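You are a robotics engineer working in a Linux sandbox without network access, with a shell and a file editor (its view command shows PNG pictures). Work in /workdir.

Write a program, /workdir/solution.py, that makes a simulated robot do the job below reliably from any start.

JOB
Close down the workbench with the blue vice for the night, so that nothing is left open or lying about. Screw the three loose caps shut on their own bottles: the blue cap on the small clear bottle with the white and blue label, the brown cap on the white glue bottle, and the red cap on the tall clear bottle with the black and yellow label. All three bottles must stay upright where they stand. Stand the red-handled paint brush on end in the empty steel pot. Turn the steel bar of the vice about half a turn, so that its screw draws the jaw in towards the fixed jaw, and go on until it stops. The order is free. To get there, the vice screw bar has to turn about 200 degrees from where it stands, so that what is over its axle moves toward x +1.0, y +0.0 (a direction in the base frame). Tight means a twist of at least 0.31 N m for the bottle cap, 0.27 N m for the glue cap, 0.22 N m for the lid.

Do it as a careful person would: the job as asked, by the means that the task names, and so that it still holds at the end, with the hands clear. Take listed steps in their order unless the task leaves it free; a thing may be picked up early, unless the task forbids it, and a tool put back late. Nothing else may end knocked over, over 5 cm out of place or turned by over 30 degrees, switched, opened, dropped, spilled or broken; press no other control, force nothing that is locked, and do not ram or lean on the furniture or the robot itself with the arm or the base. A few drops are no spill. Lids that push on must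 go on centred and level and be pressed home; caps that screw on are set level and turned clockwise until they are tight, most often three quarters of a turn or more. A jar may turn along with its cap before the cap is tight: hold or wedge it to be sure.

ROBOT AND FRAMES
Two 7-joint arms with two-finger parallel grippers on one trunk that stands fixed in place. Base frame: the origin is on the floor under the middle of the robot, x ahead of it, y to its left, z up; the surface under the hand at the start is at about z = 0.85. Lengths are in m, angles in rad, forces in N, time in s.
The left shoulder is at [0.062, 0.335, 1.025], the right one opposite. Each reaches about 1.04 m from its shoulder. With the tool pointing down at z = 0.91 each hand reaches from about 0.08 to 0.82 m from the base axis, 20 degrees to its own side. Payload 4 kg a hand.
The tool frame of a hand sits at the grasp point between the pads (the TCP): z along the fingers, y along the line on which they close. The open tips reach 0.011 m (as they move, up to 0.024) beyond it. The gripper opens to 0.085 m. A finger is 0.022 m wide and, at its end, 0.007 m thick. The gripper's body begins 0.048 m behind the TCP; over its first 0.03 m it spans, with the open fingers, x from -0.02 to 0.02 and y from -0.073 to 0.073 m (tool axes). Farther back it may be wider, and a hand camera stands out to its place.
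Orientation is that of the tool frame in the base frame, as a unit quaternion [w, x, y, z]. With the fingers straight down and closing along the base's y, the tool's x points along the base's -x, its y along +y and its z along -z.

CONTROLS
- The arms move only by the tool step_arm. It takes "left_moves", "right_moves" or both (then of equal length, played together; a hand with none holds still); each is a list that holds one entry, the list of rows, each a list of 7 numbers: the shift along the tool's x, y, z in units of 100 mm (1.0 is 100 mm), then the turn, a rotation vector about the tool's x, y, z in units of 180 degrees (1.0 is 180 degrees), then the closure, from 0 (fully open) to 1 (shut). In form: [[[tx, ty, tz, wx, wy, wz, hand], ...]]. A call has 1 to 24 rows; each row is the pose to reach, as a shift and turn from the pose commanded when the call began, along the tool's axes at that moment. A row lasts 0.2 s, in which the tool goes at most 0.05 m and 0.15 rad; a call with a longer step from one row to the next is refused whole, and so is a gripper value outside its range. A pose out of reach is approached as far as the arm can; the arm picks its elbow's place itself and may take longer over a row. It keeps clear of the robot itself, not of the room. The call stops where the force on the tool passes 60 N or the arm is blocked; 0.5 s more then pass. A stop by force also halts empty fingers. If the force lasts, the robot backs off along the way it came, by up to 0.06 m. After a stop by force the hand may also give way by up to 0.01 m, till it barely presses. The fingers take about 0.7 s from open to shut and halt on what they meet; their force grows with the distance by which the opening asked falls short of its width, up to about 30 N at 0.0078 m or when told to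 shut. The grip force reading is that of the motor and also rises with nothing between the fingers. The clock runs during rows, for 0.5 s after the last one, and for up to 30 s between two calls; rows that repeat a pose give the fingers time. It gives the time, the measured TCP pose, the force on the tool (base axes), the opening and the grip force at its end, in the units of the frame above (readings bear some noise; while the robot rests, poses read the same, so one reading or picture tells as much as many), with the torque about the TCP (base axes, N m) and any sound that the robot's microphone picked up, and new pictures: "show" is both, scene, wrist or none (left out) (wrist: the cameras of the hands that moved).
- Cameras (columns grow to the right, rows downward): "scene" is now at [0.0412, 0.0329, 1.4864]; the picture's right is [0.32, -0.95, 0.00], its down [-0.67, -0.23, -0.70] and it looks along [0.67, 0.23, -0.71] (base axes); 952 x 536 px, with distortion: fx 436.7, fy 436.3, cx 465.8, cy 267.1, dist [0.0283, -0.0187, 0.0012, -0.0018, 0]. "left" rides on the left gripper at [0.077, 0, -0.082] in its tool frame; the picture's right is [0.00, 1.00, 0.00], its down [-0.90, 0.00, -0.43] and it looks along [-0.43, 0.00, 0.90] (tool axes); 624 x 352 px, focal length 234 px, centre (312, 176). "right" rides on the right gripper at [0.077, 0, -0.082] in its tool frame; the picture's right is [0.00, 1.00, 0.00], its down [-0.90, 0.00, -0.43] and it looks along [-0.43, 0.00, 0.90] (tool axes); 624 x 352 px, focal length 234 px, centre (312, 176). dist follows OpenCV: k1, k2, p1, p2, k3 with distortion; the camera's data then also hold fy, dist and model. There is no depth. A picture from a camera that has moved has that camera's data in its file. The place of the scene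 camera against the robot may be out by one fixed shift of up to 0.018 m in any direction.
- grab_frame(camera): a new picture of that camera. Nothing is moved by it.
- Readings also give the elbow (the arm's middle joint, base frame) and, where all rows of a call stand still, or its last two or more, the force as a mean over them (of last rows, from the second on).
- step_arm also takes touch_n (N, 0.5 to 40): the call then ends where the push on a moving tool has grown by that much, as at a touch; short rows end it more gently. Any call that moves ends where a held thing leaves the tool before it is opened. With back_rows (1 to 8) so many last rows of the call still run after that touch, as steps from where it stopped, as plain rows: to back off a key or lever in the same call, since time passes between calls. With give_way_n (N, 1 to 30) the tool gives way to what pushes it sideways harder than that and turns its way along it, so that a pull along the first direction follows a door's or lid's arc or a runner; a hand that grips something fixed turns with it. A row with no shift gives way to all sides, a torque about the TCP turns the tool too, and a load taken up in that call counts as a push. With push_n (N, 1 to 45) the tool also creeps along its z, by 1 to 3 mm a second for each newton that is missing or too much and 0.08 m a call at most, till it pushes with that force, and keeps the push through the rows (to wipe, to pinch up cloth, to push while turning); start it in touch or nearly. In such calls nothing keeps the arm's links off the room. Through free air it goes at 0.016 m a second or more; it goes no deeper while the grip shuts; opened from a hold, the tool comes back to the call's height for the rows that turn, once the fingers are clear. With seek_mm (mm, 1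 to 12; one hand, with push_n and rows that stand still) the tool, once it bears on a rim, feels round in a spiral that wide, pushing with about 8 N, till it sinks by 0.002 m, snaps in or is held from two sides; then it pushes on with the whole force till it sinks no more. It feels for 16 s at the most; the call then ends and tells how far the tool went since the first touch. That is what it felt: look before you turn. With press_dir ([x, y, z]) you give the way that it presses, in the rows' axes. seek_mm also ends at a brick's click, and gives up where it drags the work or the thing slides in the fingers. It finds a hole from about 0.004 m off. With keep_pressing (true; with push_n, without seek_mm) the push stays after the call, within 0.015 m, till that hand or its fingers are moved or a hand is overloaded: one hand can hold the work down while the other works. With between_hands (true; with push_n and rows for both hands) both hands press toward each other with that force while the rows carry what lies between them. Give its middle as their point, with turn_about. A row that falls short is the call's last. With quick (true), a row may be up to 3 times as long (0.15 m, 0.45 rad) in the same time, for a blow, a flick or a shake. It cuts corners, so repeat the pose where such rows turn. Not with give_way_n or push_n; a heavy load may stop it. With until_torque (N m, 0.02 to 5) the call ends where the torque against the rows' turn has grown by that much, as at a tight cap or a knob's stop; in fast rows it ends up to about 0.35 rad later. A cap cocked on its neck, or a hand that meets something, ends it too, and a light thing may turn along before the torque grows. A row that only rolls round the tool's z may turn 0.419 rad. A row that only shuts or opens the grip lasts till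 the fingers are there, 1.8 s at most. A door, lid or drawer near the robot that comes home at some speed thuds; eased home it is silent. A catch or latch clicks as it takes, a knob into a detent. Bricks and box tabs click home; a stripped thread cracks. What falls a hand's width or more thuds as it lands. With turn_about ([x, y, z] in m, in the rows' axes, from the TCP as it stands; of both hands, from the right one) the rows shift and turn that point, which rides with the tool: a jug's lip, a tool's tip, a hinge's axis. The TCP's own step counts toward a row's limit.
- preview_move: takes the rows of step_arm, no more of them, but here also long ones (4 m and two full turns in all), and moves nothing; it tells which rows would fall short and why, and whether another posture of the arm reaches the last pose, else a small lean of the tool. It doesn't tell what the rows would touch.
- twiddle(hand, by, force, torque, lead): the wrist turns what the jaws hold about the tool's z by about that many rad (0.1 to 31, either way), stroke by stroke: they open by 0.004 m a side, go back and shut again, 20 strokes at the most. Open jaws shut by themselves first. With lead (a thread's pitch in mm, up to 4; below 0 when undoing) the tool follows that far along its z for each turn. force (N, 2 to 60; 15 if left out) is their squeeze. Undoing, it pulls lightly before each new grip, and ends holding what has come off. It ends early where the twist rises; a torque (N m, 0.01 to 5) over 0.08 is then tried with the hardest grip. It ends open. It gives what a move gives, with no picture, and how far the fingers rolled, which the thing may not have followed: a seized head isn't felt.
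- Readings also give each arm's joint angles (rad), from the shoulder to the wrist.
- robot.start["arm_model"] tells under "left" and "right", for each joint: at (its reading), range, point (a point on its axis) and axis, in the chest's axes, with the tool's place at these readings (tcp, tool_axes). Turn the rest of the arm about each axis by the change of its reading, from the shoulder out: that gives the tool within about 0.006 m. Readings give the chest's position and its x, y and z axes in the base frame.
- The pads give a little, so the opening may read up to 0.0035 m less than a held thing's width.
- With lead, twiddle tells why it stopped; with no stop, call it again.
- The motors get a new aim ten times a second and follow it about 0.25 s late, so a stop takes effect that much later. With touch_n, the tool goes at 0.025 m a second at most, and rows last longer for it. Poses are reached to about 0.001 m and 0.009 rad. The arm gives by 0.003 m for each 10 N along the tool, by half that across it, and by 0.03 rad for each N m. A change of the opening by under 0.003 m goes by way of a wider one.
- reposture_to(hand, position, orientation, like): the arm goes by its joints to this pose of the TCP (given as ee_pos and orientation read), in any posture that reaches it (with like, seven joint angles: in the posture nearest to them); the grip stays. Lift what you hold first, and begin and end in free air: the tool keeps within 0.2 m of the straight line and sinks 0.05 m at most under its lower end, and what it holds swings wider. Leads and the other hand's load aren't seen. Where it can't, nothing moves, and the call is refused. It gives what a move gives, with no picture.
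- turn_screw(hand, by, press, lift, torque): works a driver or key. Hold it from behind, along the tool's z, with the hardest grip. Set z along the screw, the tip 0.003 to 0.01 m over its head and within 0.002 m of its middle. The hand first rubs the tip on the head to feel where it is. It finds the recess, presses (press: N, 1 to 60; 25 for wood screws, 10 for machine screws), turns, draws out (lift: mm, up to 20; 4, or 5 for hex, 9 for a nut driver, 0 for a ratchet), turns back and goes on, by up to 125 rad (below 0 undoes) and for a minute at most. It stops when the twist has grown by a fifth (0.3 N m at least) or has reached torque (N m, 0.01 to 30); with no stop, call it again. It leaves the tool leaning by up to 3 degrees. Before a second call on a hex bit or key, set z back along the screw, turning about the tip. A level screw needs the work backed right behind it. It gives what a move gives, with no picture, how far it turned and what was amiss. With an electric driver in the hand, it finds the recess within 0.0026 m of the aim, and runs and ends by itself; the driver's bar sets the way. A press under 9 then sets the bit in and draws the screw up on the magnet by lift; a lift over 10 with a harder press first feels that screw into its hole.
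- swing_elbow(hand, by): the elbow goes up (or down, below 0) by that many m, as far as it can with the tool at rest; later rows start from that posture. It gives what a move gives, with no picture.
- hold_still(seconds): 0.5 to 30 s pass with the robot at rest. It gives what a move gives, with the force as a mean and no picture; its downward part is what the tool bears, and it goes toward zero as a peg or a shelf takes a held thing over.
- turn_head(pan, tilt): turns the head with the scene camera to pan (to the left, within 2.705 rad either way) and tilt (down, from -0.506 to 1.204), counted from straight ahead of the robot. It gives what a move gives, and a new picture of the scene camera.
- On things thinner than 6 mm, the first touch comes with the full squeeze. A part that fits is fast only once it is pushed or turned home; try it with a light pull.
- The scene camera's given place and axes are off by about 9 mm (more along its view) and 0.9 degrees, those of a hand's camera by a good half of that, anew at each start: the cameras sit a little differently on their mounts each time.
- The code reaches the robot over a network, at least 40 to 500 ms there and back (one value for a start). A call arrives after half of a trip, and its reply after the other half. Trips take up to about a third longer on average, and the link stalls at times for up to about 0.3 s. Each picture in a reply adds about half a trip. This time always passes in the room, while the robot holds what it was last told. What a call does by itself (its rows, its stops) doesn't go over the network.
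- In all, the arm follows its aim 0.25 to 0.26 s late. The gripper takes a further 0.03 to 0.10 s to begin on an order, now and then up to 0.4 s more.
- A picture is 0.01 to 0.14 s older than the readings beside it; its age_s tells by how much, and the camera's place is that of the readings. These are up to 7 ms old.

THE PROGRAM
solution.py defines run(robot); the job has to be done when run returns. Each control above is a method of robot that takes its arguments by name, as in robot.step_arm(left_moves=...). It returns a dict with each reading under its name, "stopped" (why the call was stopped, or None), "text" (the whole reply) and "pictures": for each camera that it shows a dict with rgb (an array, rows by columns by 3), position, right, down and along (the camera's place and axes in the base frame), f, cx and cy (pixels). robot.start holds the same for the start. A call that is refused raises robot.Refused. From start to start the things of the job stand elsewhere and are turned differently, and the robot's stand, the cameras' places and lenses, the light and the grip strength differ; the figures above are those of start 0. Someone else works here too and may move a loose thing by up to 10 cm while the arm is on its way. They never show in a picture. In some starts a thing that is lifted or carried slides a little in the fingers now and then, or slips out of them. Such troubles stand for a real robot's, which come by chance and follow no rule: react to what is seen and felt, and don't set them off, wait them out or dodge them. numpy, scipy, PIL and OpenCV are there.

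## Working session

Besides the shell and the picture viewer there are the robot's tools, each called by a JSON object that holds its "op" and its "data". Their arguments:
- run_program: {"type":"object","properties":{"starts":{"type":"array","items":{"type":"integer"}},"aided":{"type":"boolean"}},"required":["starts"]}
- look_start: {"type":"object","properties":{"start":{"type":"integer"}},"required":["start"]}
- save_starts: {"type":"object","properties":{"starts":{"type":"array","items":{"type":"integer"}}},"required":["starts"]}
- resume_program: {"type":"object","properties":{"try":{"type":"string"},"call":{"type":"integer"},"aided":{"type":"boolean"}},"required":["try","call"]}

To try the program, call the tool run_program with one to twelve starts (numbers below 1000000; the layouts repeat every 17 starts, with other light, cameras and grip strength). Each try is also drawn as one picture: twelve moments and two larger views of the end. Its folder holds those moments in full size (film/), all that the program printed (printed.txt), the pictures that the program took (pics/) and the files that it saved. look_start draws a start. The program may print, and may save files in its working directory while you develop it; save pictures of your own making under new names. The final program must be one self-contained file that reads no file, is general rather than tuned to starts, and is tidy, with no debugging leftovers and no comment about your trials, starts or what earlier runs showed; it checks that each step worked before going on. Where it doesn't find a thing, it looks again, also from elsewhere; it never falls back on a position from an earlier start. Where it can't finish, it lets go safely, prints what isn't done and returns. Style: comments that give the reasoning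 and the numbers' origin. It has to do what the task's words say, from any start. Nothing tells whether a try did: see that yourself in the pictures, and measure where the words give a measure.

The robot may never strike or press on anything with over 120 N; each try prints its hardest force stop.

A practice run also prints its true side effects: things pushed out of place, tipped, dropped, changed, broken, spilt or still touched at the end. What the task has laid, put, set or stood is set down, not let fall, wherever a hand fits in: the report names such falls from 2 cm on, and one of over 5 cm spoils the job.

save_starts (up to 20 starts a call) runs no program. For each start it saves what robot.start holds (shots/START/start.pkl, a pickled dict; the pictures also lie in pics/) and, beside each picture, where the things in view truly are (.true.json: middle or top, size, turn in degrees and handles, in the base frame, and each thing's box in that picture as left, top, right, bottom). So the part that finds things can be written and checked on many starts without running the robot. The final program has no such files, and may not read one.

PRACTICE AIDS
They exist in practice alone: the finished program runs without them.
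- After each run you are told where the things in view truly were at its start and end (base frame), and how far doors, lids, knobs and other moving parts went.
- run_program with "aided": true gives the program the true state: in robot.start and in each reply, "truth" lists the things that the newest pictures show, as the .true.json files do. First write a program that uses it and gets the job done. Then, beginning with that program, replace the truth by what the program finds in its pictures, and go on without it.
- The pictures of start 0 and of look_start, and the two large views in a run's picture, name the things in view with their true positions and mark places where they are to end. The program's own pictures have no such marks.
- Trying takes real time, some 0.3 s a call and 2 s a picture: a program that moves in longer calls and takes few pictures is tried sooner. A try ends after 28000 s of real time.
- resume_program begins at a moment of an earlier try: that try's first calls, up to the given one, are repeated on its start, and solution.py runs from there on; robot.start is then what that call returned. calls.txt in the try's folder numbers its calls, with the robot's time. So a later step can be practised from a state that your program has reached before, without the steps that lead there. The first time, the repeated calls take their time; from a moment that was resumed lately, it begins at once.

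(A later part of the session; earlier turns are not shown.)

```bash
cd /workdir/dev; cat plan.py
```

```text
from itertools import product
from types import SimpleNamespace as Plan
from scipy.sparse.csgraph import dijkstra
from room import *

# ------------------------------------------------------------------ planning

LEAST_GAP = 0.004  # of the ball model, which is itself a few mm fatter than the robot
STROKE_STEP = np.radians(10)
CAP_PLAY = 0.018  # the fingers open this much wider than a cap
CAP_LEANS = np.radians([0, 15, 28, 38, 47, 56, 65])  # any flatter and the hand lies on the bench at a pick
PAD_INSET = 0.009  # a cap's axis crosses the pads this far behind their tips
FETCH_RANGE = 0.92  # from a shoulder; farther out the hand lies too flat to pick things off the bench
BARE_BENCH = 0.42  # along the bench from the vice; beyond that lie flat scraps of plywood, which must not be pushed


class Options:
    """Candidates, as named arrays with one row each."""

    def __init__(self, **columns):
        self.__dict__.update(columns)

    def __len__(self):
        return len(next(iter(vars(self).values())))

    def __getitem__(self, rows):
        return Options(**{name: column[rows] for name, column in vars(self).items()})

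    def times(self, **choices):
        """Every candidate combined with every choice."""
        out = self
        for name, values in choices.items():
            count = len(out) if vars(out) else 1
            out = out[np.repeat(np.arange(count), len(values))]
            setattr(out, name, np.tile(values, count))
        return out


def bearings(chain, xy, step=STROKE_STEP):
    """Headings all round, starting with the one from the shoulder, which reaches farthest."""
    offset = xy[:2] - chain.shoulder[:2]
    return np.arctan2(offset[1], offset[0]) + np.arange(0, 2 * np.pi - 1e-6, step)


def spare_reach(chain, p, rot):
    """How much farther from the shoulder the wrist could go."""
    return chain.upper + chain.fore - np.linalg.norm(p - chain.hand * rot[:, :, 2] - chain.shoulder, axis=-1)


def postures(chain, room, options, hand, touch=(), other=None):
    """Gives candidate poses (p, rot) the joints (q) that reach them and their clearance (gap)."""
    spare = spare_reach(chain, options.p, options.rot)
    options = options[(spare > -0.002) & (spare < 0.495)]  # beyond that the elbow is folded to its end
    options = options[room.gap(carry(hand, options.p, options.rot), touch, len(hand) - HAND_BALLS) > LEAST_GAP]
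    options = options.times(swivel=(0.0, -0.45, 0.45, -0.9, 0.9), flip=(False, True))
    options.q, met = chain.inverse(options.p, options.rot, options.swivel, options.flip)
    options = options[met & roomy(chain, options.q)]
    options.gap = room.arm_gap(chain, options.q, hand, touch, other)
    return options[options.gap > LEAST_GAP]


def roomy(chain, q):
    """Off the joints' ends, so that small corrections stay possible; the elbow may straighten."""
    margin = np.minimum(q - chain.limit[:, 0], chain.limit[:, 1] - q)
    return (margin > (0.15, 0.1, 0.15, 0.05, 0.15, 0.08, 0.15)).all(-1)


def follow(chain, q, p, rot):
    """Where a short straight move from q ends: step_arm also takes the least joint motion."""
    end, met = chain.settle(q, p, rot, rounds=4)
    return end, met & roomy(chain, end) & (np.abs(end - q).max(-1) < 0.6)


def extend(chain, room, options, poses, hand, touch=(), other=None, ignore=()):
    """Follows each candidate through more poses, drops those that fail, and sets their last joints."""
    options.end, met = options.q, np.ones(len(options), bool)
    for p, rot in poses:
        options.end, ok = follow(chain, options.end, p, rot)
        options.gap = np.minimum(options.gap, room.arm_gap(chain, options.end, hand, touch, other, ignore))
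        met &= ok
    return options[met & (options.gap > LEAST_GAP)]


def travel(a, b):
    """Seconds for a joint move: 1.1 s and 3 s for each rad of the joint that turns most."""
    return 1.1 + 3.0 * np.abs(a - b).max(-1)


def exposure(chain, room, a, b):
    """What speaks against carrying a load from a to b: a long way, a high one, and one from which it would be lost.

    What falls may bounce about as far as it was high, over the bench's edge or out of both arms' reach.
    A way of 0.3 m, 0.2 m up and well inland, counts 0.5.
    """
    p = chain.forward(a[..., None, :] + np.linspace(0, 1, 9)[:, None] * (b - a)[..., None, :])[0]
    out = np.linalg.norm(np.abs(p[..., :2]) - np.abs(chain.shoulder[:2]), axis=-1)
    height = np.maximum(p[..., 2] - BENCH_Z, 0.02)
    risk = height * (1 + 3 * np.clip(1 - np.minimum(room.inland(p), FETCH_RANGE - out) / height, 0, 1))
    return 8 * (np.linalg.norm(np.diff(p, axis=-2), axis=-1) * risk[..., 1:]).sum(-1)


def safety(gap):
    """What a clearance is worth: things are known to about 2 mm, so the first centimetre counts most."""
    return 3.0 * (1 - np.exp(-np.maximum(gap, 0) / 0.009))


def dislike(options, arm):
    """What speaks against postures: a low elbow, a long way there, and being like one that led to trouble."""
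    q = vars(options).get("end", options.q)
    near = sum(np.exp(-np.sum((q - shunned) ** 2, -1) / 0.2) for shunned in arm.shunned)
    return 0.25 * np.abs(options.swivel) + 0.04 * travel(q, arm.q) + near


def merit(options, arm):
    return safety(options.gap) - dislike(options, arm)


def safest(arm, room, options):
    """The best candidate to take a load to. The likeliest few are judged by the real way there, round the things."""
    worth, real = merit(options, arm), {}
    for k in np.argsort(exposure(arm.chain, room, arm.q, options.end) - worth):
        if len(real) < 5 and all(np.abs(options.end[k] - options.end[other]).max() > 0.3 for other in real):
            way = Way(arm.chain, room, arm.q, options.end[k], arm.hand, arm.other.balls, len(arm.shunned)).find()
            cost = np.inf if way is None else exposure(arm.chain, room, np.vstack([arm.q, way[:-1]]), way).sum()
            real[k] = worth[k] - cost
    return options[max(real, key=real.get)]


def cap_pose(cap, rim, rot, lean, up=Z):
    """TCP position for gripping a cap, given the middle of its rim.

    lean counts from the cap's own axis: over 90 degrees the fingers come from its open end. The pads'
    foremost corner stays 2 mm short of the end that they point to.
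    """
    height = 0.002 + 0.011 * np.sin(lean) + PAD_INSET * np.abs(np.cos(lean))
    point = rim + np.multiply.outer(np.where(lean < np.pi / 2, height, cap.height - height), up)
    return point - rot[..., 2] * (tip_reach(2 * cap.radius) - PAD_INSET)


def backed(p, rot, share=1.0):
    """Towards the pose from which the hand's camera sees, past the finger tips, what they will reach."""
    return p + share * (0.025 * Z - 0.06 * rot[..., 2]), rot


def waiting(p, rot, share=1.0):
    """The same for a hand with a cap: if its camera is on top it also stands off level, or the cap hides the bottle."""
    return backed(p - share * 0.11 * (rot[..., 2, :1] > 0) * rot[..., 2] * (1, 1, 0), rot, share)


def pick_options(arm, room, name, leans, other=None, plain=False):
    """Grips on a loose cap; the fingers close along a level line, which leaves no choice if it lies on its side.

    A plain grip takes no notice of how the cap lies. That gets it out of a tight place, but no further.
    """
    cap, (rim, axes) = CAPS[name], room.cap_frame(name, plain)
    yaws = bearings(arm.chain, rim, 1.5 * STROKE_STEP) if plain or room.stands(name) else [0.0]
    options = Options().times(yaw=yaws, lean=leans, roll=(0.0, np.pi), plain=[plain])
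    options = options[(options.lean > 0) | (options.roll == 0)]
    options.rot = axes @ attitude(options.yaw, options.lean, options.roll)
    options.p = cap_pose(cap, rim, options.rot, options.lean, axes[:, 2])
    hand, touch = hand_balls(2 * cap.radius + CAP_PLAY), (name, "bench")
    options = postures(arm.chain, room, options, hand, touch, other)
    way = [backed(options.p, options.rot, share) for share in (0.33, 0.67, 1.0)]
    return extend(arm.chain, room, options, way, hand, touch, other)


def plan_lay(arm, room, name, pick, onward=None):
    """A free spot and a pose for laying down a cap that was taken with pick.

    A cap that is held from its open end can only be laid on its side. One that is not upright must be fit
    for a quarter turn where it is laid, an upright one for the grip that the plan onward wants, if there is one.
    """
    def grips(arm, room, like, plain=False):
        options = pick_options(arm, room, name, [like.lean], arm.other.parked, plain)
        options = options[(options.roll == like.roll) & (options.gap > 0.01)]
        return options[np.argsort(exposure(arm.chain, room, pick.end, options.end) - merit(options, arm))]

    lies = [UPRIGHT] if pick.lean < np.pi / 2 else about(Z, np.arange(12) * np.pi / 6) @ ON_SIDE
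    for spot, lie in product(free_spots(room, name)[:25], lies):
        lays = grips(arm, room.changed(name, spot, lie), pick, pick.plain)
        for k in np.sort(np.unique(lays.yaw, return_index=True)[1])[:8 if pick.plain else 1]:
            laid = about(Z, lays.yaw[k] - pick.yaw) @ room.lie[name] if pick.plain else lie
            after = room.changed(name, spot, laid)
            if laid[2, 2] < 0.5:
                fit = plan_move([arm, arm.other], after, name)
            else:
                fit = not onward or len(grips(onward.turner, after, onward.turn))
            if fit:
                return Plan(place=spot, lie=laid, pose=lays[k])
    return None


def plan_move(arms, room, name, onward=None, plain=False):
    """The easiest grip with which a cap can be laid down elsewhere, a quarter turn nearer to upright if it is not.

    The hand does that turn by picking with about 45 degrees of lean, and laying with as much the other way.
    """
    best = 0.0 if plain else max(np.arccos(room.lie[name][2, 2]) - np.pi / 4, 0.0)
    leans, found, failed = np.pi - CAP_LEANS[2:] if best > np.pi / 2 else CAP_LEANS, [], set()
    for arm in arms:
        picks = pick_options(arm, room, name, leans, arm.other.parked, plain)
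        found += [(worth, arm, picks[k]) for k, worth in enumerate(merit(picks, arm) - np.abs(picks.lean - best))]
    for _, arm, pick in sorted(found, key=lambda entry: -entry[0]):
        if (arm, pick.lean, pick.roll) not in failed and plan_lay(arm, room, name, pick, onward):
            return Plan(arm=arm, pick=pick)
        failed.add((arm, pick.lean, pick.roll))
    return None


def hold_pose(bottle, xy, rot, height, inset):
    point = np.append(xy[:2], BENCH_Z) + np.multiply.outer(height, Z)
    return point - rot[..., 2] * np.asarray(tip_reach(2 * bottle.radius) - inset)[..., None]


def hold_options(arm, room, name):
    """Grips round a bottle's body; the shallow one, with the pads' ends, is for the edge of reach."""
    bottle, xy = BOTTLES[name], room.at[name]
    options = Options().times(yaw=bearings(arm.chain, xy), lean=np.radians([55, 65, 76, 87]), roll=(0.0, np.pi),
                              height=bottle.holds, inset=(0.016, 0.007))
    options.rot = attitude(options.yaw, options.lean, options.roll)
    options.p = hold_pose(bottle, xy, options.rot, options.height, options.inset)
    hand = hand_balls(FULL_OPEN)
    options = postures(arm.chain, room, options, hand, (name,))
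    options.flaws = 0.6 * (options.inset < 0.01) + 0.3 * np.abs(wrap(options.yaw - bearings(arm.chain, xy)[0]))
    options = options[np.argsort(options.flaws - merit(options, arm))[:1500]]
    back = (0.01, 0.035, 0.06, bottle.radius + 0.05)
    way = [(options.p - d * options.rot[:, :, 2], options.rot) for d in back]
    options = extend(arm.chain, room, options, way, hand, (name,))
    options.merit = merit(options, arm) - options.flaws
    return options[np.argsort(-options.merit)]


def turn_options(arm, room, name, leans):
    """Grips on a bottle's cap, each with its joints (path) and clearance (gaps) along a clockwise stroke."""
    bottle, xy = BOTTLES[name], room.at[name]
    cap = CAPS[bottle.cap]
    rim = np.append(xy, BENCH_Z + bottle.top - cap.sink)
    options = Options().times(yaw=bearings(arm.chain, xy), lean=leans, roll=(0.0, np.pi))
    options = options[(options.lean > 0) | (options.roll == 0)]
    options.rot = attitude(options.yaw, options.lean, options.roll)
    options.p = cap_pose(cap, rim, options.rot, options.lean)
    hand = hand_balls(2 * cap.radius + CAP_PLAY)
    options = postures(arm.chain, room, options, hand, (name,))
    over = options.p + (cap.sink + 0.005) * Z
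    way = [(over, options.rot)] + [waiting(over, options.rot, share) for share in (0.3, 0.65, 1.0)]
    options = extend(arm.chain, room, options, way, hand, (name,))
    path, gaps = [options.q], [options.gap]
    for k in range(1, 11):
        rot = attitude(options.yaw - k * STROKE_STEP, options.lean, options.roll)
        q, ok = follow(arm.chain, path[-1], cap_pose(cap, rim, rot, options.lean), rot)
        ok &= (q[:, 3] > 0.25) & (np.abs(q - path[-1]).max(-1) < 0.45)  # not near a singular posture
        gaps.append(np.minimum(gaps[-1], np.where(ok, room.arm_gap(arm.chain, q, hand, (name,)), -1)))
        path.append(q)
    options.path, options.gaps = np.stack(path, 1), np.stack(gaps, 1)
    return options


# Worth of a stroke of 0, 10, ... 100 degrees: a cap needs about 270 in all.
STROKE_WORTH = np.array([-4.0, -2.0, -0.9, -0.2, 0.3, 0.65, 0.9, 1.05, 1.15, 1.22, 1.27])


def plan_bottle(arms, room, name, fetch=False, turner=None, grip=None):
    """The best pair of grips on a bottle: one hand holds its body, the other works its cap.

    With fetch the cap must also be picked off the bench at the same lean. grip is the pick with which
    the turner holds it already.
    """
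    bottle, found = BOTTLES[name], []
    hand, open_hand = hand_balls(2 * CAPS[bottle.cap].radius + CAP_PLAY), hand_balls(FULL_OPEN)
    for turner in [turner] if turner else arms:
        holder = arms[arms[0] is turner]
        turns = turn_options(turner, room, name, CAP_LEANS if grip is None else [grip.lean])
        turns = turns if grip is None else turns[turns.roll == grip.roll]
        # Over the neck the hand needs about 15 mm of reach to spare, for feeling round.
        spare = spare_reach(turner.chain, turns.p + CAPS[bottle.cap].sink * Z, turns.rot)
        turns.worth = -0.5 * turns.lean - dislike(turns, turner) - np.clip(1 - spare / 0.015, 0, 1)
        if fetch and len(turns):
            picks = pick_options(turner, room, bottle.cap, np.unique(turns.lean))
            alike = (turns.lean[:, None] == picks.lean) & (turns.roll[:, None] == picks.roll)
            ease = safety(picks.gap) - 0.04 * travel(turns.q[:, None], picks.q)
            turns.worth += np.where(alike, ease, -np.inf).max(1, initial=-np.inf)
            turns = turns[np.isfinite(turns.worth)]
        if not len(turns):
            continue
        turns = turns[np.argsort(-(safety(turns.gaps) + STROKE_WORTH).max(1) - turns.worth)[:160]]
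        balls = arm_balls(turner.chain, np.concatenate([turns.end[:, None], turns.path], 1), hand)
< truncated lines 287-350 >
...15), (-0.028, 0.018), (0.025, 0.036)])


def brush_load(tip, along):
    """Balls for a held brush, from its bristles' end and its direction."""
    sizes = ((0.012, 0.019), (0.034, 0.019), (0.056, 0.019), (0.08, 0.011), (0.1, 0.01), (0.12, 0.011), (0.145, 0.011))
    return np.array([(*tip - back * along, radius) for back, radius in sizes])


def brush_opening(grip, skew):
    """Pads 22 mm wide need more room when they stand askew; 22 mm more are play."""
    return BRUSH_GRIPS[grip, 1] / np.cos(skew) + 0.022 * np.abs(np.tan(skew)) + 0.022


def brush_pose(place, grip, skew, lean, roll):
    """The tool on a brush that lies at place (x, y, yaw), the pads' lowest corner 2 mm over the bench."""
    rot = attitude(place[2] + skew, lean, roll)
    along = about(Z, place[2] + skew)[..., 0]
    tips = np.append(place[:2], BENCH_Z) + np.multiply.outer(BRUSH_GRIPS[grip, 0], about(Z, place[2])[:, 0])
    tips = tips + 0.009 * np.sin(lean)[..., None] * along + (0.002 + 0.011 * np.abs(np.sin(lean)))[..., None] * Z
    return tips - rot[..., 2] * tip_reach(BRUSH_GRIPS[grip, 1])[..., None], rot


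def brush_grasp(pick):
    """The brush's frame in tool axes, as a pick ought to leave it."""
    p, rot = brush_pose(np.zeros(3), pick.grip, 0.0, pick.lean, pick.roll)
    return (BENCH_Z * Z - p) @ rot, rot.T


def bristles(origin, axes):
    """The bristles' end and the brush's direction, from its frame."""
    return origin + axes @ (BRUSH_HALF, 0, 0.006), axes[:, 0]


def pot_options(arm, room, tip, along, other=None):
    """Poses in which a brush held like that stands bristles down on the pot's floor."""
    xy = room.at["pot"]
    options = Options().times(yaw=bearings(arm.chain, xy, 1.5 * STROKE_STEP))
    level = unit(Z - along * along[2])  # the part of the tool's z that ends up level
    options.rot = about(Z, options.yaw) @ np.array([level, np.cross(-along, level), -along])
    options.p = np.append(xy, BENCH_Z + 0.003) - options.rot @ tip
    hand = hand_balls(0.05)
    options = postures(arm.chain, room, options, hand, other=other)
    way = [(options.p - back * options.rot[:, :, 2], options.rot) for back in (0.035, 0.07)]
    options = extend(arm.chain, room, options, way, hand, other=other)
    way = [(options.p + rise * Z, options.rot) for rise in (0.03, 0.06, 0.09, POT_HEIGHT + 0.035)]
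    return extend(arm.chain, room, options, way, hand, other=other)


def brush_options(arm, room, grip, skew, leans):
    place, touch = room.at["brush"], ("brush", "bench")
    hand = hand_balls(brush_opening(grip, skew))
    options = Options().times(grip=[grip], skew=[skew], lean=leans, roll=(0.0, np.pi))
    options.p, options.rot = brush_pose(place, options.grip, options.skew, options.lean, options.roll)
    options = postures(arm.chain, room, options, hand, touch)
    way = [backed(options.p, options.rot, share) for share in (0.4, 0.8, 1.2)]
    return extend(arm.chain, room, options, way, hand, touch)


def plan_brush(arms, room):
    """The best grip on the lying brush, and whether the hand can take it to the pot like that (direct).

    Where the brush lies across the edge of reach, the pads come askew and turn it as they shut.
    """
    best, onward = None, {}
    origin, axes = room.frame("brush")
    for arm, grip, skew in product(arms, range(len(BRUSH_GRIPS)), (0.0, -0.3, 0.3, -0.55, 0.55)):
        pivot = origin + axes @ (BRUSH_GRIPS[grip, 0], 0, 0.008)
        swept = np.array([brush_load(pivot + (BRUSH_HALF - BRUSH_GRIPS[grip, 0]) * along, along)
                          for along in about(Z, np.linspace(0.4, 1, 4) * skew) @ axes[:, 0]])
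        if skew and room.gap(swept, ignore=("brush", "bench")).min() < 0:
            continue
        picks = brush_options(arm, room, grip, skew, np.radians([-45, -30, -15, 0, 12, 24, 36, 48]))
        for k, worth in enumerate(merit(picks, arm)):
            pick = picks[k]
            key = (arm, grip, pick.lean, pick.roll)
            if key not in onward:
                onward[key] = pot_options(arm, room, *bristles(*brush_grasp(pick)))
            stands = onward[key]
            # Upright pads hold more of the thin handle; with roll pi the camera ends on top and sees the pot.
            worth += 0.5 * (pick.roll > 0) - 0.6 * abs(pick.lean - 0.25) - 2.5 * abs(skew) - 0.3 * grip
            carrying = 0.08 * travel(pick.end, stands.end) + exposure(arm.chain, room, pick.end, stands.end)
            worth += (safety(stands.gap) - carrying).max(initial=-3.0)
            if best is None or worth > best.worth:
                best = Plan(worth=worth, arm=arm, pick=pick, direct=len(stands) > 0)
    return best


def plan_lay_brush(arm, room, pick):
    """The easiest free spot for laying down the brush, turned so that it can be taken to the pot from there."""
    found = []
    for spot, yaw in product(free_spots(room, "brush")[:12], room.at["vice"][2] + np.arange(8) * np.pi / 4):
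        after = room.changed("brush", [*spot, yaw])
        lying = brush_load(*bristles(*after.frame("brush")))
        if after.gap(lying, ignore=("brush", "bench")) < 0.015 or after.inland(lying[:, :3]).min() < 0.03:
            continue
        lays = brush_options(arm, after, pick.grip, 0.0, [pick.lean])
        lays = lays[(lays.roll == pick.roll) & (lays.gap > 0.01)]
        if len(lays):
            found.append(((merit(lays, arm) - exposure(arm.chain, room, arm.q, lays.end)).max(), after, lays))
    for _, after, lays in sorted(found, key=lambda entry: -entry[0]):
        onward = plan_brush([arm, arm.other], after)
        if onward and onward.direct and onward.pick.skew == 0:
            return Plan(place=after.at["brush"], pose=safest(arm, room, lays))
    return None


def drag_pose(room, along, rot):
    """TCP position that sets the lowest edge of the shut finger tips on the lying brush, which is 11 mm thick."""
    origin, axes = room.frame("brush")
    top = origin + np.multiply.outer(along, axes[:, 0]) + 0.011 * Z
    return top - tip_reach(0.0) * rot[..., 2] + 0.011 * np.sign(rot[..., 2, :1]) * rot[..., 0]


def plan_drag(arms, room):
    """Where to press the shut finger tips on a brush that no grip fits, and which way to draw it so that one does."""
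    place, hand, touch, found = room.at["brush"], hand_balls(0.0), ("brush", "bench"), []
    shifts = np.vstack([length * about(Z, np.arange(16) * np.pi / 8)[:, :, 0] for length in (0.05, 0.1, 0.16)])
    shares = np.linspace(0, 1, 7)[:, None]
    swept = carry(brush_load(*bristles(*room.frame("brush"))), shares * shifts[:, None], np.eye(3))
    gaps = room.gap(swept, ignore=(*touch, "clutter"))
    # It may touch something as it lies, but must not be drawn any further against it, nor to the bench's edge.
    clear = (gaps[:, 1:].min(1) > min(gaps[0, 0] - 0.001, 0.004)) & (room.inland(swept[:, -1, :, :3]).min(1) > 0.02)
    farthest = room.local(swept[..., :3])[0].max(-1)
    clear &= farthest[:, -1] < np.maximum(farthest[:, 0] + 0.001, BARE_BENCH)
    for arm in arms:
        options = Options().times(along=(-0.058, -0.02, 0.025, 0.055), yaw=bearings(arm.chain, place, 2 * STROKE_STEP),
                                  lean=np.radians([12, 28, 44, 58, 70]), roll=(0.0, np.pi))
        options.rot = attitude(options.yaw, options.lean, options.roll)
        options.p = drag_pose(room, options.along, options.rot)
        options = postures(arm.chain, room, options, hand, touch, arm.other.parked)
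        way = [backed(options.p, options.rot, share) for share in (0.33, 0.67, 1.0)]
        options = extend(arm.chain, room, options, way, hand, touch, arm.other.parked)
        options = options[np.argsort(-merit(options, arm))[:150]]
        for shift, gap in zip(shifts[clear], gaps[clear, -1]):
            drags = options[:]
            way = [(drags.p + share * shift, drags.rot) for share in shares[1:]]
            drags.over = drags.end
            drags = extend(arm.chain, room, drags, way + [backed(*way[-1], 0.5)], hand, touch, arm.other.parked)
            if len(drags):
                worth = merit(drags, arm) + 15 * min(gap, 0.08) - 3 * np.linalg.norm(shift)
                found.append(Plan(worth=worth.max(), arm=arm, pose=drags[worth.argmax()], shift=shift))
    found.sort(key=lambda plan: -plan.worth)
    return next((plan for plan in found[:16] if plan_brush(arms, room.changed("brush", place + plan.shift))), None)


def free_spots(room, name):
    """Places for laying a thing aside, the emptiest first: on the bare bench behind the dog holes."""
    origin, axes = room.frame("vice")
    u, v = np.meshgrid(np.arange(-0.06, BARE_BENCH - BRUSH_HALF, 0.04), np.arange(0.165, 0.56, 0.04))
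    points = origin + np.column_stack([u.ravel(), v.ravel(), np.full(u.size, 0.01)]) @ axes.T
    gaps = room.gap(np.column_stack([points, np.zeros(len(points))])[:, None], ignore=(name, "bench"))
    worth = np.minimum(gaps, 0.11) - 0.1 * np.linalg.norm(points[:, :2] - (0.45, 0.12), axis=1)
    return [points[k, :2] for k in np.argsort(-worth) if gaps[k] > 0.045]


CAMERA_SEAT = np.array([0.077, 0.0, -0.082])
GAZE = unit(np.array([-0.23, 0.0, 0.97]))  # in tool axes: up in the picture, where the fingers are not


def view_options(arm, room, target, distance, name):
    """Poses from which the hand's camera has a free view of a point, or of the named thing there."""
    options = Options().times(yaw=bearings(arm.chain, target, 2 * STROKE_STEP), lean=np.radians([25, 45, 65]),
                              distance=distance * np.array([1.0, 0.85, 1.2]))
    options.rot = attitude(options.yaw, options.lean)
    eye = target - options.distance[:, None] * (options.rot @ GAZE)
    options.p = eye - options.rot @ CAMERA_SEAT
    share = np.linspace(0.1, 0.8, 12)[:, None]
    radii = np.tile(0.008 + 0.015 * share, (len(eye), 1, 1))
    line = np.concatenate([target + share * (eye - target)[:, None], radii], -1)
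    free = np.minimum(room.gap(line, ignore=(name, "bench", "clutter")), between(line, arm.other.balls)) > 0
    options = postures(arm.chain, room, options[free], arm.hand, other=arm.other.balls)
    return options[options.gap > 0.02]


class Way:
    """Finds straight joint moves between two postures that touch nothing (two trees, grown to meet)."""

    def __init__(self, chain, room, start, goal, hand, other, seed=0):
        self.chain, self.room, self.hand, self.other = chain, room, hand, other
        self.ends = np.array([start, goal])
        self.end_gap = room.arm_gap(chain, self.ends, hand, other=other)
        self.rng, self.loaded = np.random.default_rng(seed), len(hand) > HAND_BALLS

    def free_share(self, a, b, want, over_bench):
        """How much of each leg from a to b is clear."""
        counts = (np.abs(b - a).max(-1) / max(want, 0.015)).astype(int) + 1
        leg = np.repeat(np.arange(len(a)), counts)
        share = (np.arange(len(leg)) + 1 - (np.cumsum(counts) - counts)[leg]) / counts[leg]
        q = a[leg] + share[:, None] * (b - a)[leg]
        # Near its ends a way cannot be clearer than they are.
        away = np.abs(q[:, None] - self.ends).max(-1)
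        need = np.minimum(want, (self.end_gap - 0.003 + 0.04 * away).min(-1))
        ok = self.room.arm_gap(self.chain, q, self.hand, other=self.other) > need
        if over_bench:
            ok &= (self.room.inland(self.chain.forward(q)[0]) > 0.03) | (away.min(-1) < 0.3)
        free = np.ones(len(a))
        np.minimum.at(free, leg[~ok], (share - 1 / counts[leg])[~ok])
        return free

    def grow(self, rounds, *demands):
        trees, parents = [[end] for end in self.ends], [[-1], [-1]]
        low, high = self.chain.limit.T + [[0.1], [-0.1]]
        for count in range(rounds):
            side = count % 2
            nodes, others = np.array(trees[side]), np.array(trees[1 - side])
            apart = np.linalg.norm(nodes[:, None] - others, axis=-1) * self.rng.uniform(1, 2, (len(nodes), len(others)))
            near, far = np.unravel_index(np.argsort(apart, axis=None)[:3], apart.shape)
            # Most ways out of a tight place lead up, or back along the hand; the rest is chance.
            roots = self.rng.integers(0, len(nodes), 14)
            p, rot = self.chain.forward(nodes[roots[:6]])[:2]
            p = p + self.rng.uniform(0, 0.2, (6, 1)) * Z - self.rng.uniform(0, 0.08, (6, 1)) * rot[:, :, 2]
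            lifted = self.chain.settle(nodes[roots[:6]], p, rot, rounds=3)[0]
            loose = nodes[roots[6:]] + self.rng.normal(0, 0.3, (8, 7)) + 0.15 * (self.ends[1 - side] - nodes[roots[6:]])
            roots = np.concatenate([near, roots])
            aims = np.vstack([others[far], np.clip(np.vstack([lifted, loose]), low, high)])
            free = self.free_share(nodes[roots], aims, *demands)
            for k, root in enumerate(roots):
                if k < len(near) and free[k] == 1:
                    halves = []
                    for tree, node in sorted([(side, root), (1 - side, far[k])]):
                        halves.append([])
                        while node >= 0:
                            halves[-1].append(trees[tree][node])
                            node = parents[tree][node]
                    return np.array(halves[0][::-1] + halves[1])
                step = (aims[k] - nodes[root]) * (1 if free[k] == 1 else 0.8 * free[k])
                if np.abs(step).max() > 0.05:
                    trees[side].append(nodes[root] + step)
                    parents[side].append(root)
        return None

    def shorten(self, points, *demands):
        points = np.insert(points, range(1, len(points)), 0.5 * (points[1:] + points[:-1]), 0)
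        cost = travel(points[:, None], points) + 0.3 * np.linalg.norm(points[:, None] - points, axis=-1)
        cost = np.triu(cost + (8 * exposure(self.chain, self.room, points[:, None], points) if self.loaded else 0))
        passed = np.eye(len(points), k=1, dtype=bool)
        while True:
            before = dijkstra(cost, indices=0, return_predecessors=True)[1]
            way = [len(points) - 1]
            while way[0]:
                way.insert(0, before[way[0]])
            a, b = np.array(way[:-1]), np.array(way[1:])
            a, b = a[~passed[a, b]], b[~passed[a, b]]
            if not len(a):
                return cost[way[:-1], way[1:]].sum(), points[way[1:]]
            passed[a, b] = self.free_share(points[a], points[b], *demands) == 1
            cost[a, b] *= passed[a, b]

    def find(self, rounds=40):
        """The postures to pass, or None. A load stays over the bench if it can, and gets the best of several ways."""
        ways, demands = [], [(0.03, True), (0.018, True)] * 2 * self.loaded
        for k, demand in enumerate(demands + [(0.03, False), (0.018, False), (0.008, False)]):
            if ways and (k >= len(demands) or len(ways[0][1]) == 1):
                break
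            points = self.grow(rounds, *demand)
            ways += [] if points is None else [self.shorten(points, *demand)]
        return min(ways, key=lambda way: way[0])[1] if ways else None
```

```bash
cd /workdir/dev; sed -n 1,330p jobs.py
```

```text
from functools import partial
from eyes import *

# ------------------------------------------------------------------ the work

PITCH = 0.004  # of the caps' threads
FREE_TURN = np.radians(215)  # a cap needs three quarters of a turn, and starts to bite some 30 degrees before
TWIST_MARGIN = 0.14  # over what counts as tight: five times the noise of the torque reading
EMPTY = 0.006  # fingers that are shut further hold nothing
MOVED = 0.008  # a plan's clearances still hold for a thing that is found this near
TRIES = 12


class Moved(Trouble):
    """A thing is somewhere else than planned; what the hands hold is still good."""


class Work:
    """The five jobs.

    Each begins from whatever an earlier attempt has left. It tells how it ended, or raises Trouble when it must stop.
    """

    def __init__(self, robot):
        self.room = Room()
        self.body = Body(robot, self.room)
        self.arms = self.body.arms
        self.eyes = Eyes(self.body)
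        self.bar_turned = 0.0

    # Steps that the jobs share

    def holding(self, name):
        return next((arm for arm in self.arms if arm.holds == name), None)

    def sight(self, arm, name):
        """Looks at a thing from close by: it may have been moved while the arm was on its way."""
        place, lie = self.room.at[name], self.room.lie.get(name, UPRIGHT)
        if not self.eyes.pinpoint(arm, name):
            raise Moved(f"the {name} is no longer where it was")
        change = self.room.at[name] - place
        turned = np.abs(wrap(change[2:])).sum() + np.linalg.norm((self.room.lie.get(name, lie) - lie)[:, 2])
        if np.linalg.norm(change[:2]) > MOVED or turned > 0.15:
            raise Moved(f"the {name} is not quite as it was seen before")

    def take(self, arm, name, *widths):
        """Shuts the fingers on a thing of about that width, or between those. The pads give by up to 3.5 mm."""
        opening = arm.opening
        arm.grip(0.0)
        if not widths[0] - 0.0055 < arm.width < widths[-1] + 0.004:
            arm.grip(opening)
            raise Trouble(f"the fingers did not shut properly on the {name}")
        arm.holds, arm.release = name, opening

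    def check_grip(self, arm):
        if arm.width < EMPTY:
            raise Trouble(f"the {arm.holds} has slipped out of the fingers")

    def carry_to(self, arm, goal):
        self.check_grip(arm)
        arm.travel(goal)
        self.check_grip(arm)

    def lower(self, arm, p, rot, force=4):
        """Goes straight down to 3 mm over p, then on until it bears; tells how high over p that was."""
        if not arm.go((p + 0.012 * Z, rot), (p + 0.003 * Z, rot), touch_n=force):
            arm.trim(p + 0.003 * Z, rot)
            arm.go((p - 0.006 * Z, rot), step=0.002, touch_n=force)
        self.check_grip(arm)
        return arm.p[2] - p[2]

    def stand_clear(self):
        """Lets go of what stands by itself and backs out, the upper hand first. A loose load is kept."""
        for arm in sorted(self.arms, key=lambda arm: -arm.p[2]):
            if arm.holds and (not len(arm.load) or arm.width < EMPTY):
                arm.let_go()
            arm.back_out()
        for arm in sorted(self.arms, key=lambda arm: -arm.p[2]):
            if not arm.holds:
                arm.park()

    def empty_hands(self):
        self.stand_clear()
        for arm in self.arms:
            if arm.holds == "brush":
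                self.lay_brush(arm)
            elif arm.holds:
                self.lay_cap(arm)

    # Caps

    def fetch_cap(self, arm, name, pick):
        cap = CAPS[name]
        arm.grip(2 * cap.radius + CAP_PLAY)
        arm.travel(pick.end)
        for share in (0.35, 0.0):
            self.sight(arm, name)
            rim, axes = self.room.cap_frame(name, pick.plain)
            pick.rot = axes @ attitude(pick.yaw, pick.lean, pick.roll)
            pick.p = cap_pose(cap, rim, pick.rot, pick.lean, axes[:, 2])
            arm.retreat = [backed(pick.p, pick.rot)]
            arm.approach(backed(pick.p, pick.rot, share), within=0.0005 + 0.004 * share)
        widths = (cap.height, np.hypot(cap.height, 2 * cap.radius)) if pick.plain else (2 * cap.radius,)
        self.take(arm, name, *widths)
        arm.source = Plan(place=self.room.at.pop(name), lie=self.room.lie[name], pose=pick)
        middle = (rim + cap.height / 2 * axes[:, 2] - arm.p) @ arm.rot
        arm.load = [(*middle, cap.radius + 0.003)]
        arm.retreat.insert(0, (pick.p + 0.008 * Z, pick.rot))
        arm.back_out()
        self.check_grip(arm)

    def lay_cap(self, arm, onward=None):
        """Sets the held cap down on a free spot, or else where it came from."""
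        name = arm.holds
        lay = plan_lay(arm, self.room, name, arm.source.pose, onward) or arm.source
        self.carry_to(arm, lay.pose.end)
        arm.retreat = [backed(lay.pose.p, lay.pose.rot)]
        if self.lower(arm, lay.pose.p, lay.pose.rot) > 0.014:  # no cap can have slid that far and still be held
            raise Trouble(f"the {name} met something above the bench")
        arm.let_go()
        self.eyes.enter(name, lay.place, lay.lie)
        self.stand_clear()

    def ready_cap(self, name):
        """Plans the two grips on a bottle and, unless its cap sits on it already, gets that in hand.

        A cap that is tipped over, or lies too near something for the lean that its bottle calls for, is
        first picked up in some other way and laid down again. Which end is up shows only once it stands.
        """
        cap, loose, onward = BOTTLES[name].cap, name not in self.room.turned, None
        for _ in range(5):
            turner = self.holding(cap)
            if turner:
                upright = turner.source.lie[2, 2] > 0.5
                plan = upright and plan_bottle(self.arms, self.room, name, turner=turner, grip=turner.source.pose)
                if plan:
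                    return plan
                self.lay_cap(turner, onward)
            upright = not loose or self.room.lie[cap][2, 2] > 0.5
            if upright:
                plan = plan_bottle(self.arms, self.room, name, fetch=loose)
                if plan:
                    break
                onward = loose and plan_bottle(self.arms, self.room, name)
                if not onward:
                    raise Hopeless(f"no pair of grips reaches the {name} and its cap")
            move = plan_move(self.arms, self.room, cap, onward)
            if not move and not upright:
                move = plan_move(self.arms, self.room, cap, plain=True)
            if not move:
                raise Hopeless(f"the {cap} cannot be reached")
            self.fetch_cap(move.arm, cap, move.pick)
        else:
            raise Trouble(f"the {cap} cannot be taken in a way that suits its bottle")
        if loose:
            turner = plan.turner
            picks = pick_options(turner, self.room, cap, [plan.turn.lean], plan.holder.balls)
            picks = picks[picks.roll == plan.turn.roll]
            if not len(picks):
                raise Trouble(f"the other arm is in the way of the {cap}")
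            worth = merit(picks, turner) - 0.08 * travel(picks.end, plan.turn.end)
            worth -= exposure(turner.chain, self.room, picks.end, plan.turn.end)
            self.fetch_cap(turner, cap, picks[worth.argmax()])
        return plan

    def hold_bottle(self, arm, name, hold):
        """The bench's friction takes a third of the twist at most, so the other hand holds the bottle."""
        bottle = BOTTLES[name]
        arm.grip(FULL_OPEN)
        arm.travel(hold.end)
        self.sight(arm, name)
        p = hold_pose(bottle, self.room.at[name], hold.rot, hold.height, hold.inset)
        arm.retreat = [(p - (bottle.radius + 0.05) * hold.rot[:, 2], hold.rot)]
        arm.approach((p - (bottle.radius + 0.012) * hold.rot[:, 2], hold.rot), within=0.001)
        arm.approach((p, hold.rot))
        self.take(arm, name, 2 * bottle.radius)

    def seat_cap(self, arm, name, rot):
        """Lowers the held cap over the neck; gives the place of its rim's middle there."""
        bottle = BOTTLES[name]
        sink, top = CAPS[bottle.cap].sink, np.append(self.room.at[name], BENCH_Z + bottle.top)
        self.check_grip(arm)
        rim = self.eyes.held_cap(arm)
        if rim is None:
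            raise Trouble(f"the {bottle.cap} is not properly in the fingers")
        p = top - rot @ rim
        arm.retreat = [(p + 0.005 * Z, rot), waiting(p + 0.005 * Z, rot)]
        arm.go((p + 0.012 * Z, rot), touch_n=6)
        down, level = (p - (sink + 0.005) * Z, rot), p[2]  # level: the TCP's height with the cap on the bottle's rim
        for spiral in (7, 10):
            arm.approach((np.append(p[:2], level + 0.002), rot), within=0.0003)
            arm.go(down, step=0.002, touch_n=5)
            level = max(level, arm.p[2])
            if level - arm.p[2] < 0.004:
                # The neck has about 1 mm of play, so the cap rests on its rim and is felt into place. That is done
                # lightly: friction drags the neck along, by up to 0.7 mm for each newton of push.
                arm.rest(4, push_n=3, seek_mm=spiral, press_dir=(-Z @ arm.rot).tolist())
            if level - arm.p[2] > 0.004:
                break
            self.check_grip(arm)
            arm.shift((level + 0.003 - arm.p[2]) * Z, touch_n=10)
        if 0.004 < level - arm.p[2] < sink - 0.003:
            # Half way down it rubs. It gets another push and, if that does not do, a wiggle with it.
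            arm.go(down, step=0.002, touch_n=4)
            if level - arm.p[2] < sink - 0.002:
                arm.rest(4, push_n=8, seek_mm=5, press_dir=(-Z @ arm.rot).tolist())
            arm.shift(0.0004 * (arm.force - 2 * Z))  # the two arms together give 0.4 mm a newton: ease off
        if level - arm.p[2] < sink - 0.004 or arm.width < 0.02:
            raise Trouble(f"the {bottle.cap} did not go over the neck")
        # The thread holds the cap from now on. Its axis has been seen and felt, each to about 1.5 mm.
        arm.load, self.room.turned[name] = (), 0.0
        felt = arm.p + arm.rot @ rim
        return np.append(top[:2] + 0.5 * np.clip(felt - top, -0.003, 0.003)[:2], felt[2])

    def screw_cap(self, plan, name, centre):
        """Clockwise strokes about the upright through centre, until the twist is well over what is asked; gives it."""
        arm, bottle, start = plan.turner, BOTTLES[name], plan.turn
        cap = CAPS[bottle.cap]
        seat = centre[2] + PITCH * self.room.turned[name] / (2 * np.pi)
        done, firm = 0.0, 0.0

        def arc(angle, lead=0.0):
            count = int(abs(angle) / ROW_TURN) + 1
            return [(centre + about(Z, a) @ (arm.p - centre) + lead * a / (2 * np.pi) * Z, about(Z, a) @ arm.rot)
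                    for a in angle * np.arange(1, count + 1) / count]

        while self.room.turned[name] < 3 * np.pi:
            rim = np.append(centre[:2], seat - PITCH * self.room.turned[name] / (2 * np.pi))
            p = cap_pose(cap, rim, start.rot, start.lean)
            over = p + (cap.sink + 0.005) * Z
            if not arm.holds:
                arm.retreat = [(over, start.rot), waiting(over, start.rot)]
                arm.trim(p, start.rot, within=0.0008)
                self.take(arm, bottle.cap, 2 * cap.radius)
                done = 0.0
            # Small steps once the cap bites: its twist grows by 0.02 N m a degree, and a stop comes late.
            twist = arm.twist(centre)
            quick = FREE_TURN - self.room.turned[name] if twist < 0.12 else 0.0
            angle = min(max(quick, np.radians(3.5 if twist > bottle.tight else 6)), plan.stroke - done)
            before = arm.rot
            arm.play(arc(-angle, PITCH), **({"until_torque": 0.3} if angle > 0.2 else {}))
            gained = -rotvec(arm.rot @ before.T)[2]
            done += max(gained, 0.02)
            self.room.turned[name] += gained
            over = arm.p + (cap.sink + 0.005) * Z
            arm.retreat = [(over, arm.rot), backed(over, arm.rot)]
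            twist = arm.twist(centre)
            # Weak fingers slide on the cap before the margin is reached, at a twist that stays as it is.
            firm = firm + angle if twist > bottle.tight + 0.06 else 0.0
            if twist > bottle.tight + TWIST_MARGIN or firm > 0.45:
                if self.room.turned[name] < np.pi:
                    raise Trouble(f"the {bottle.cap} jams after {np.degrees(self.room.turned[name]):.0f} degrees")
                return twist
            if done > plan.stroke - 0.03:
                arm.let_go()
                arm.play(arc(rotvec(start.rot @ arm.rot.T)[2]))
        raise Trouble(f"the {bottle.cap} does not get tight")

    def close_bottle(self, name):
        bottle = BOTTLES[name]
        cap = CAPS[bottle.cap]
        self.eyes.require(name)
        if not self.holding(bottle.cap):
            # After a mishap the cap may be on the neck or off it, whatever was meant.
            if not self.eyes.knows(bottle.cap) and self.eyes.capped(name):
                self.room.turned.setdefault(name, 0.0)
                self.room.at.pop(bottle.cap, None)
            else:
                self.eyes.require(bottle.cap)
                self.room.turned.pop(name, None)
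        plan = self.ready_cap(name)
        turner = plan.turner
        if turner.holds:
            self.carry_to(turner, plan.turn.end)
        else:
            turner.grip(2 * cap.radius + CAP_PLAY)
            turner.travel(plan.turn.end)
        self.sight(turner, name)
        self.hold_bottle(plan.holder, name, plan.hold)
        # The grip may have drawn the bottle aside a little. That shows best from above, if the cap is not in the way.
        self.eyes.confirm(name, self.eyes.look(turner.side), span=0.004)
        if turner.holds:
            centre = self.seat_cap(turner, name, plan.turn.rot)
        else:
            sunk = cap.sink + PITCH * min(self.room.turned[name] / (2 * np.pi), 0.75)
            centre = np.append(self.room.at[name], BENCH_Z + bottle.top - sunk)
            p = cap_pose(cap, centre, plan.turn.rot, plan.turn.lean)
            turner.retreat = [(p + 0.02 * Z, plan.turn.rot), waiting(p + 0.02 * Z, plan.turn.rot)]
            turner.approach(turner.retreat[0], (p, plan.turn.rot))
        twist = self.screw_cap(plan, name, centre)
        for arm in (turner, plan.holder):
            arm.let_go()
            arm.back_out()
        if not self.eyes.capped(name):
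            raise Trouble(f"the {bottle.cap} does not sit right on the {name}")
        return f"tight at {twist:.2f} N m after {np.degrees(self.room.turned[name]):.0f} degrees"

    # The vice

    def push_bar(self, arm, rot, first):
        """Pushes the bar's end that stands at angle first on its way; tells whether the screw stopped it."""
        begin = min(first + 0.25, BAR_SWEEP[0] + 0.1)
        arm.go(bar_pose(self.room, rot, begin, 0.13 - bar_track(begin)[1]))
        arm.retreat = [(arm.p, arm.rot)]
        arm.approach(bar_pose(self.room, rot, begin), within=0.001)
        # 14 N at 55 mm is 0.8 N m: far more than the screw's friction, and a gentle end at its stop.
        way = [bar_pose(self.room, rot, angle) for angle in np.arange(begin - 0.15, BAR_SWEEP[1] - 0.1, -0.15)]
        arm.retreat = []
        stopped = arm.play(way, touch_n=14)
        arm.shift(0.02 * Z + 0.004 * self.room.frame("vice")[1][:, 0])
        arm.go(bar_pose(self.room, rot, np.pi / 2, 0.07))
        return bool(stopped)

    def close_vice(self):
        self.eyes.require("vice")
        for arm, option in plan_vice(self.arms, self.room)[:5]:
            if Way(arm.chain, self.room, arm.q, option.q, hand_balls(0.0), arm.other.balls).find() is not None:
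                break
        else:
            raise Hopeless("the vice's bar cannot be reached")
        arm.travel(option.q)
        angle = self.eyes.bar_angle(arm)
        arm.grip(0.0)
        for _ in range(4):
            # The two ends look alike: take the one that is in the sweep, well before its end.
            first = (angle - BAR_SWEEP[1] - 0.2) % np.pi + BAR_SWEEP[1] + 0.2
            stopped = self.push_bar(arm, option.rot, first)
            angle = self.eyes.bar_angle(arm)
            gain = (first - angle + 0.15) % np.pi - 0.15
            if not stopped and gain < first - BAR_SWEEP[1] - 2.8:
```

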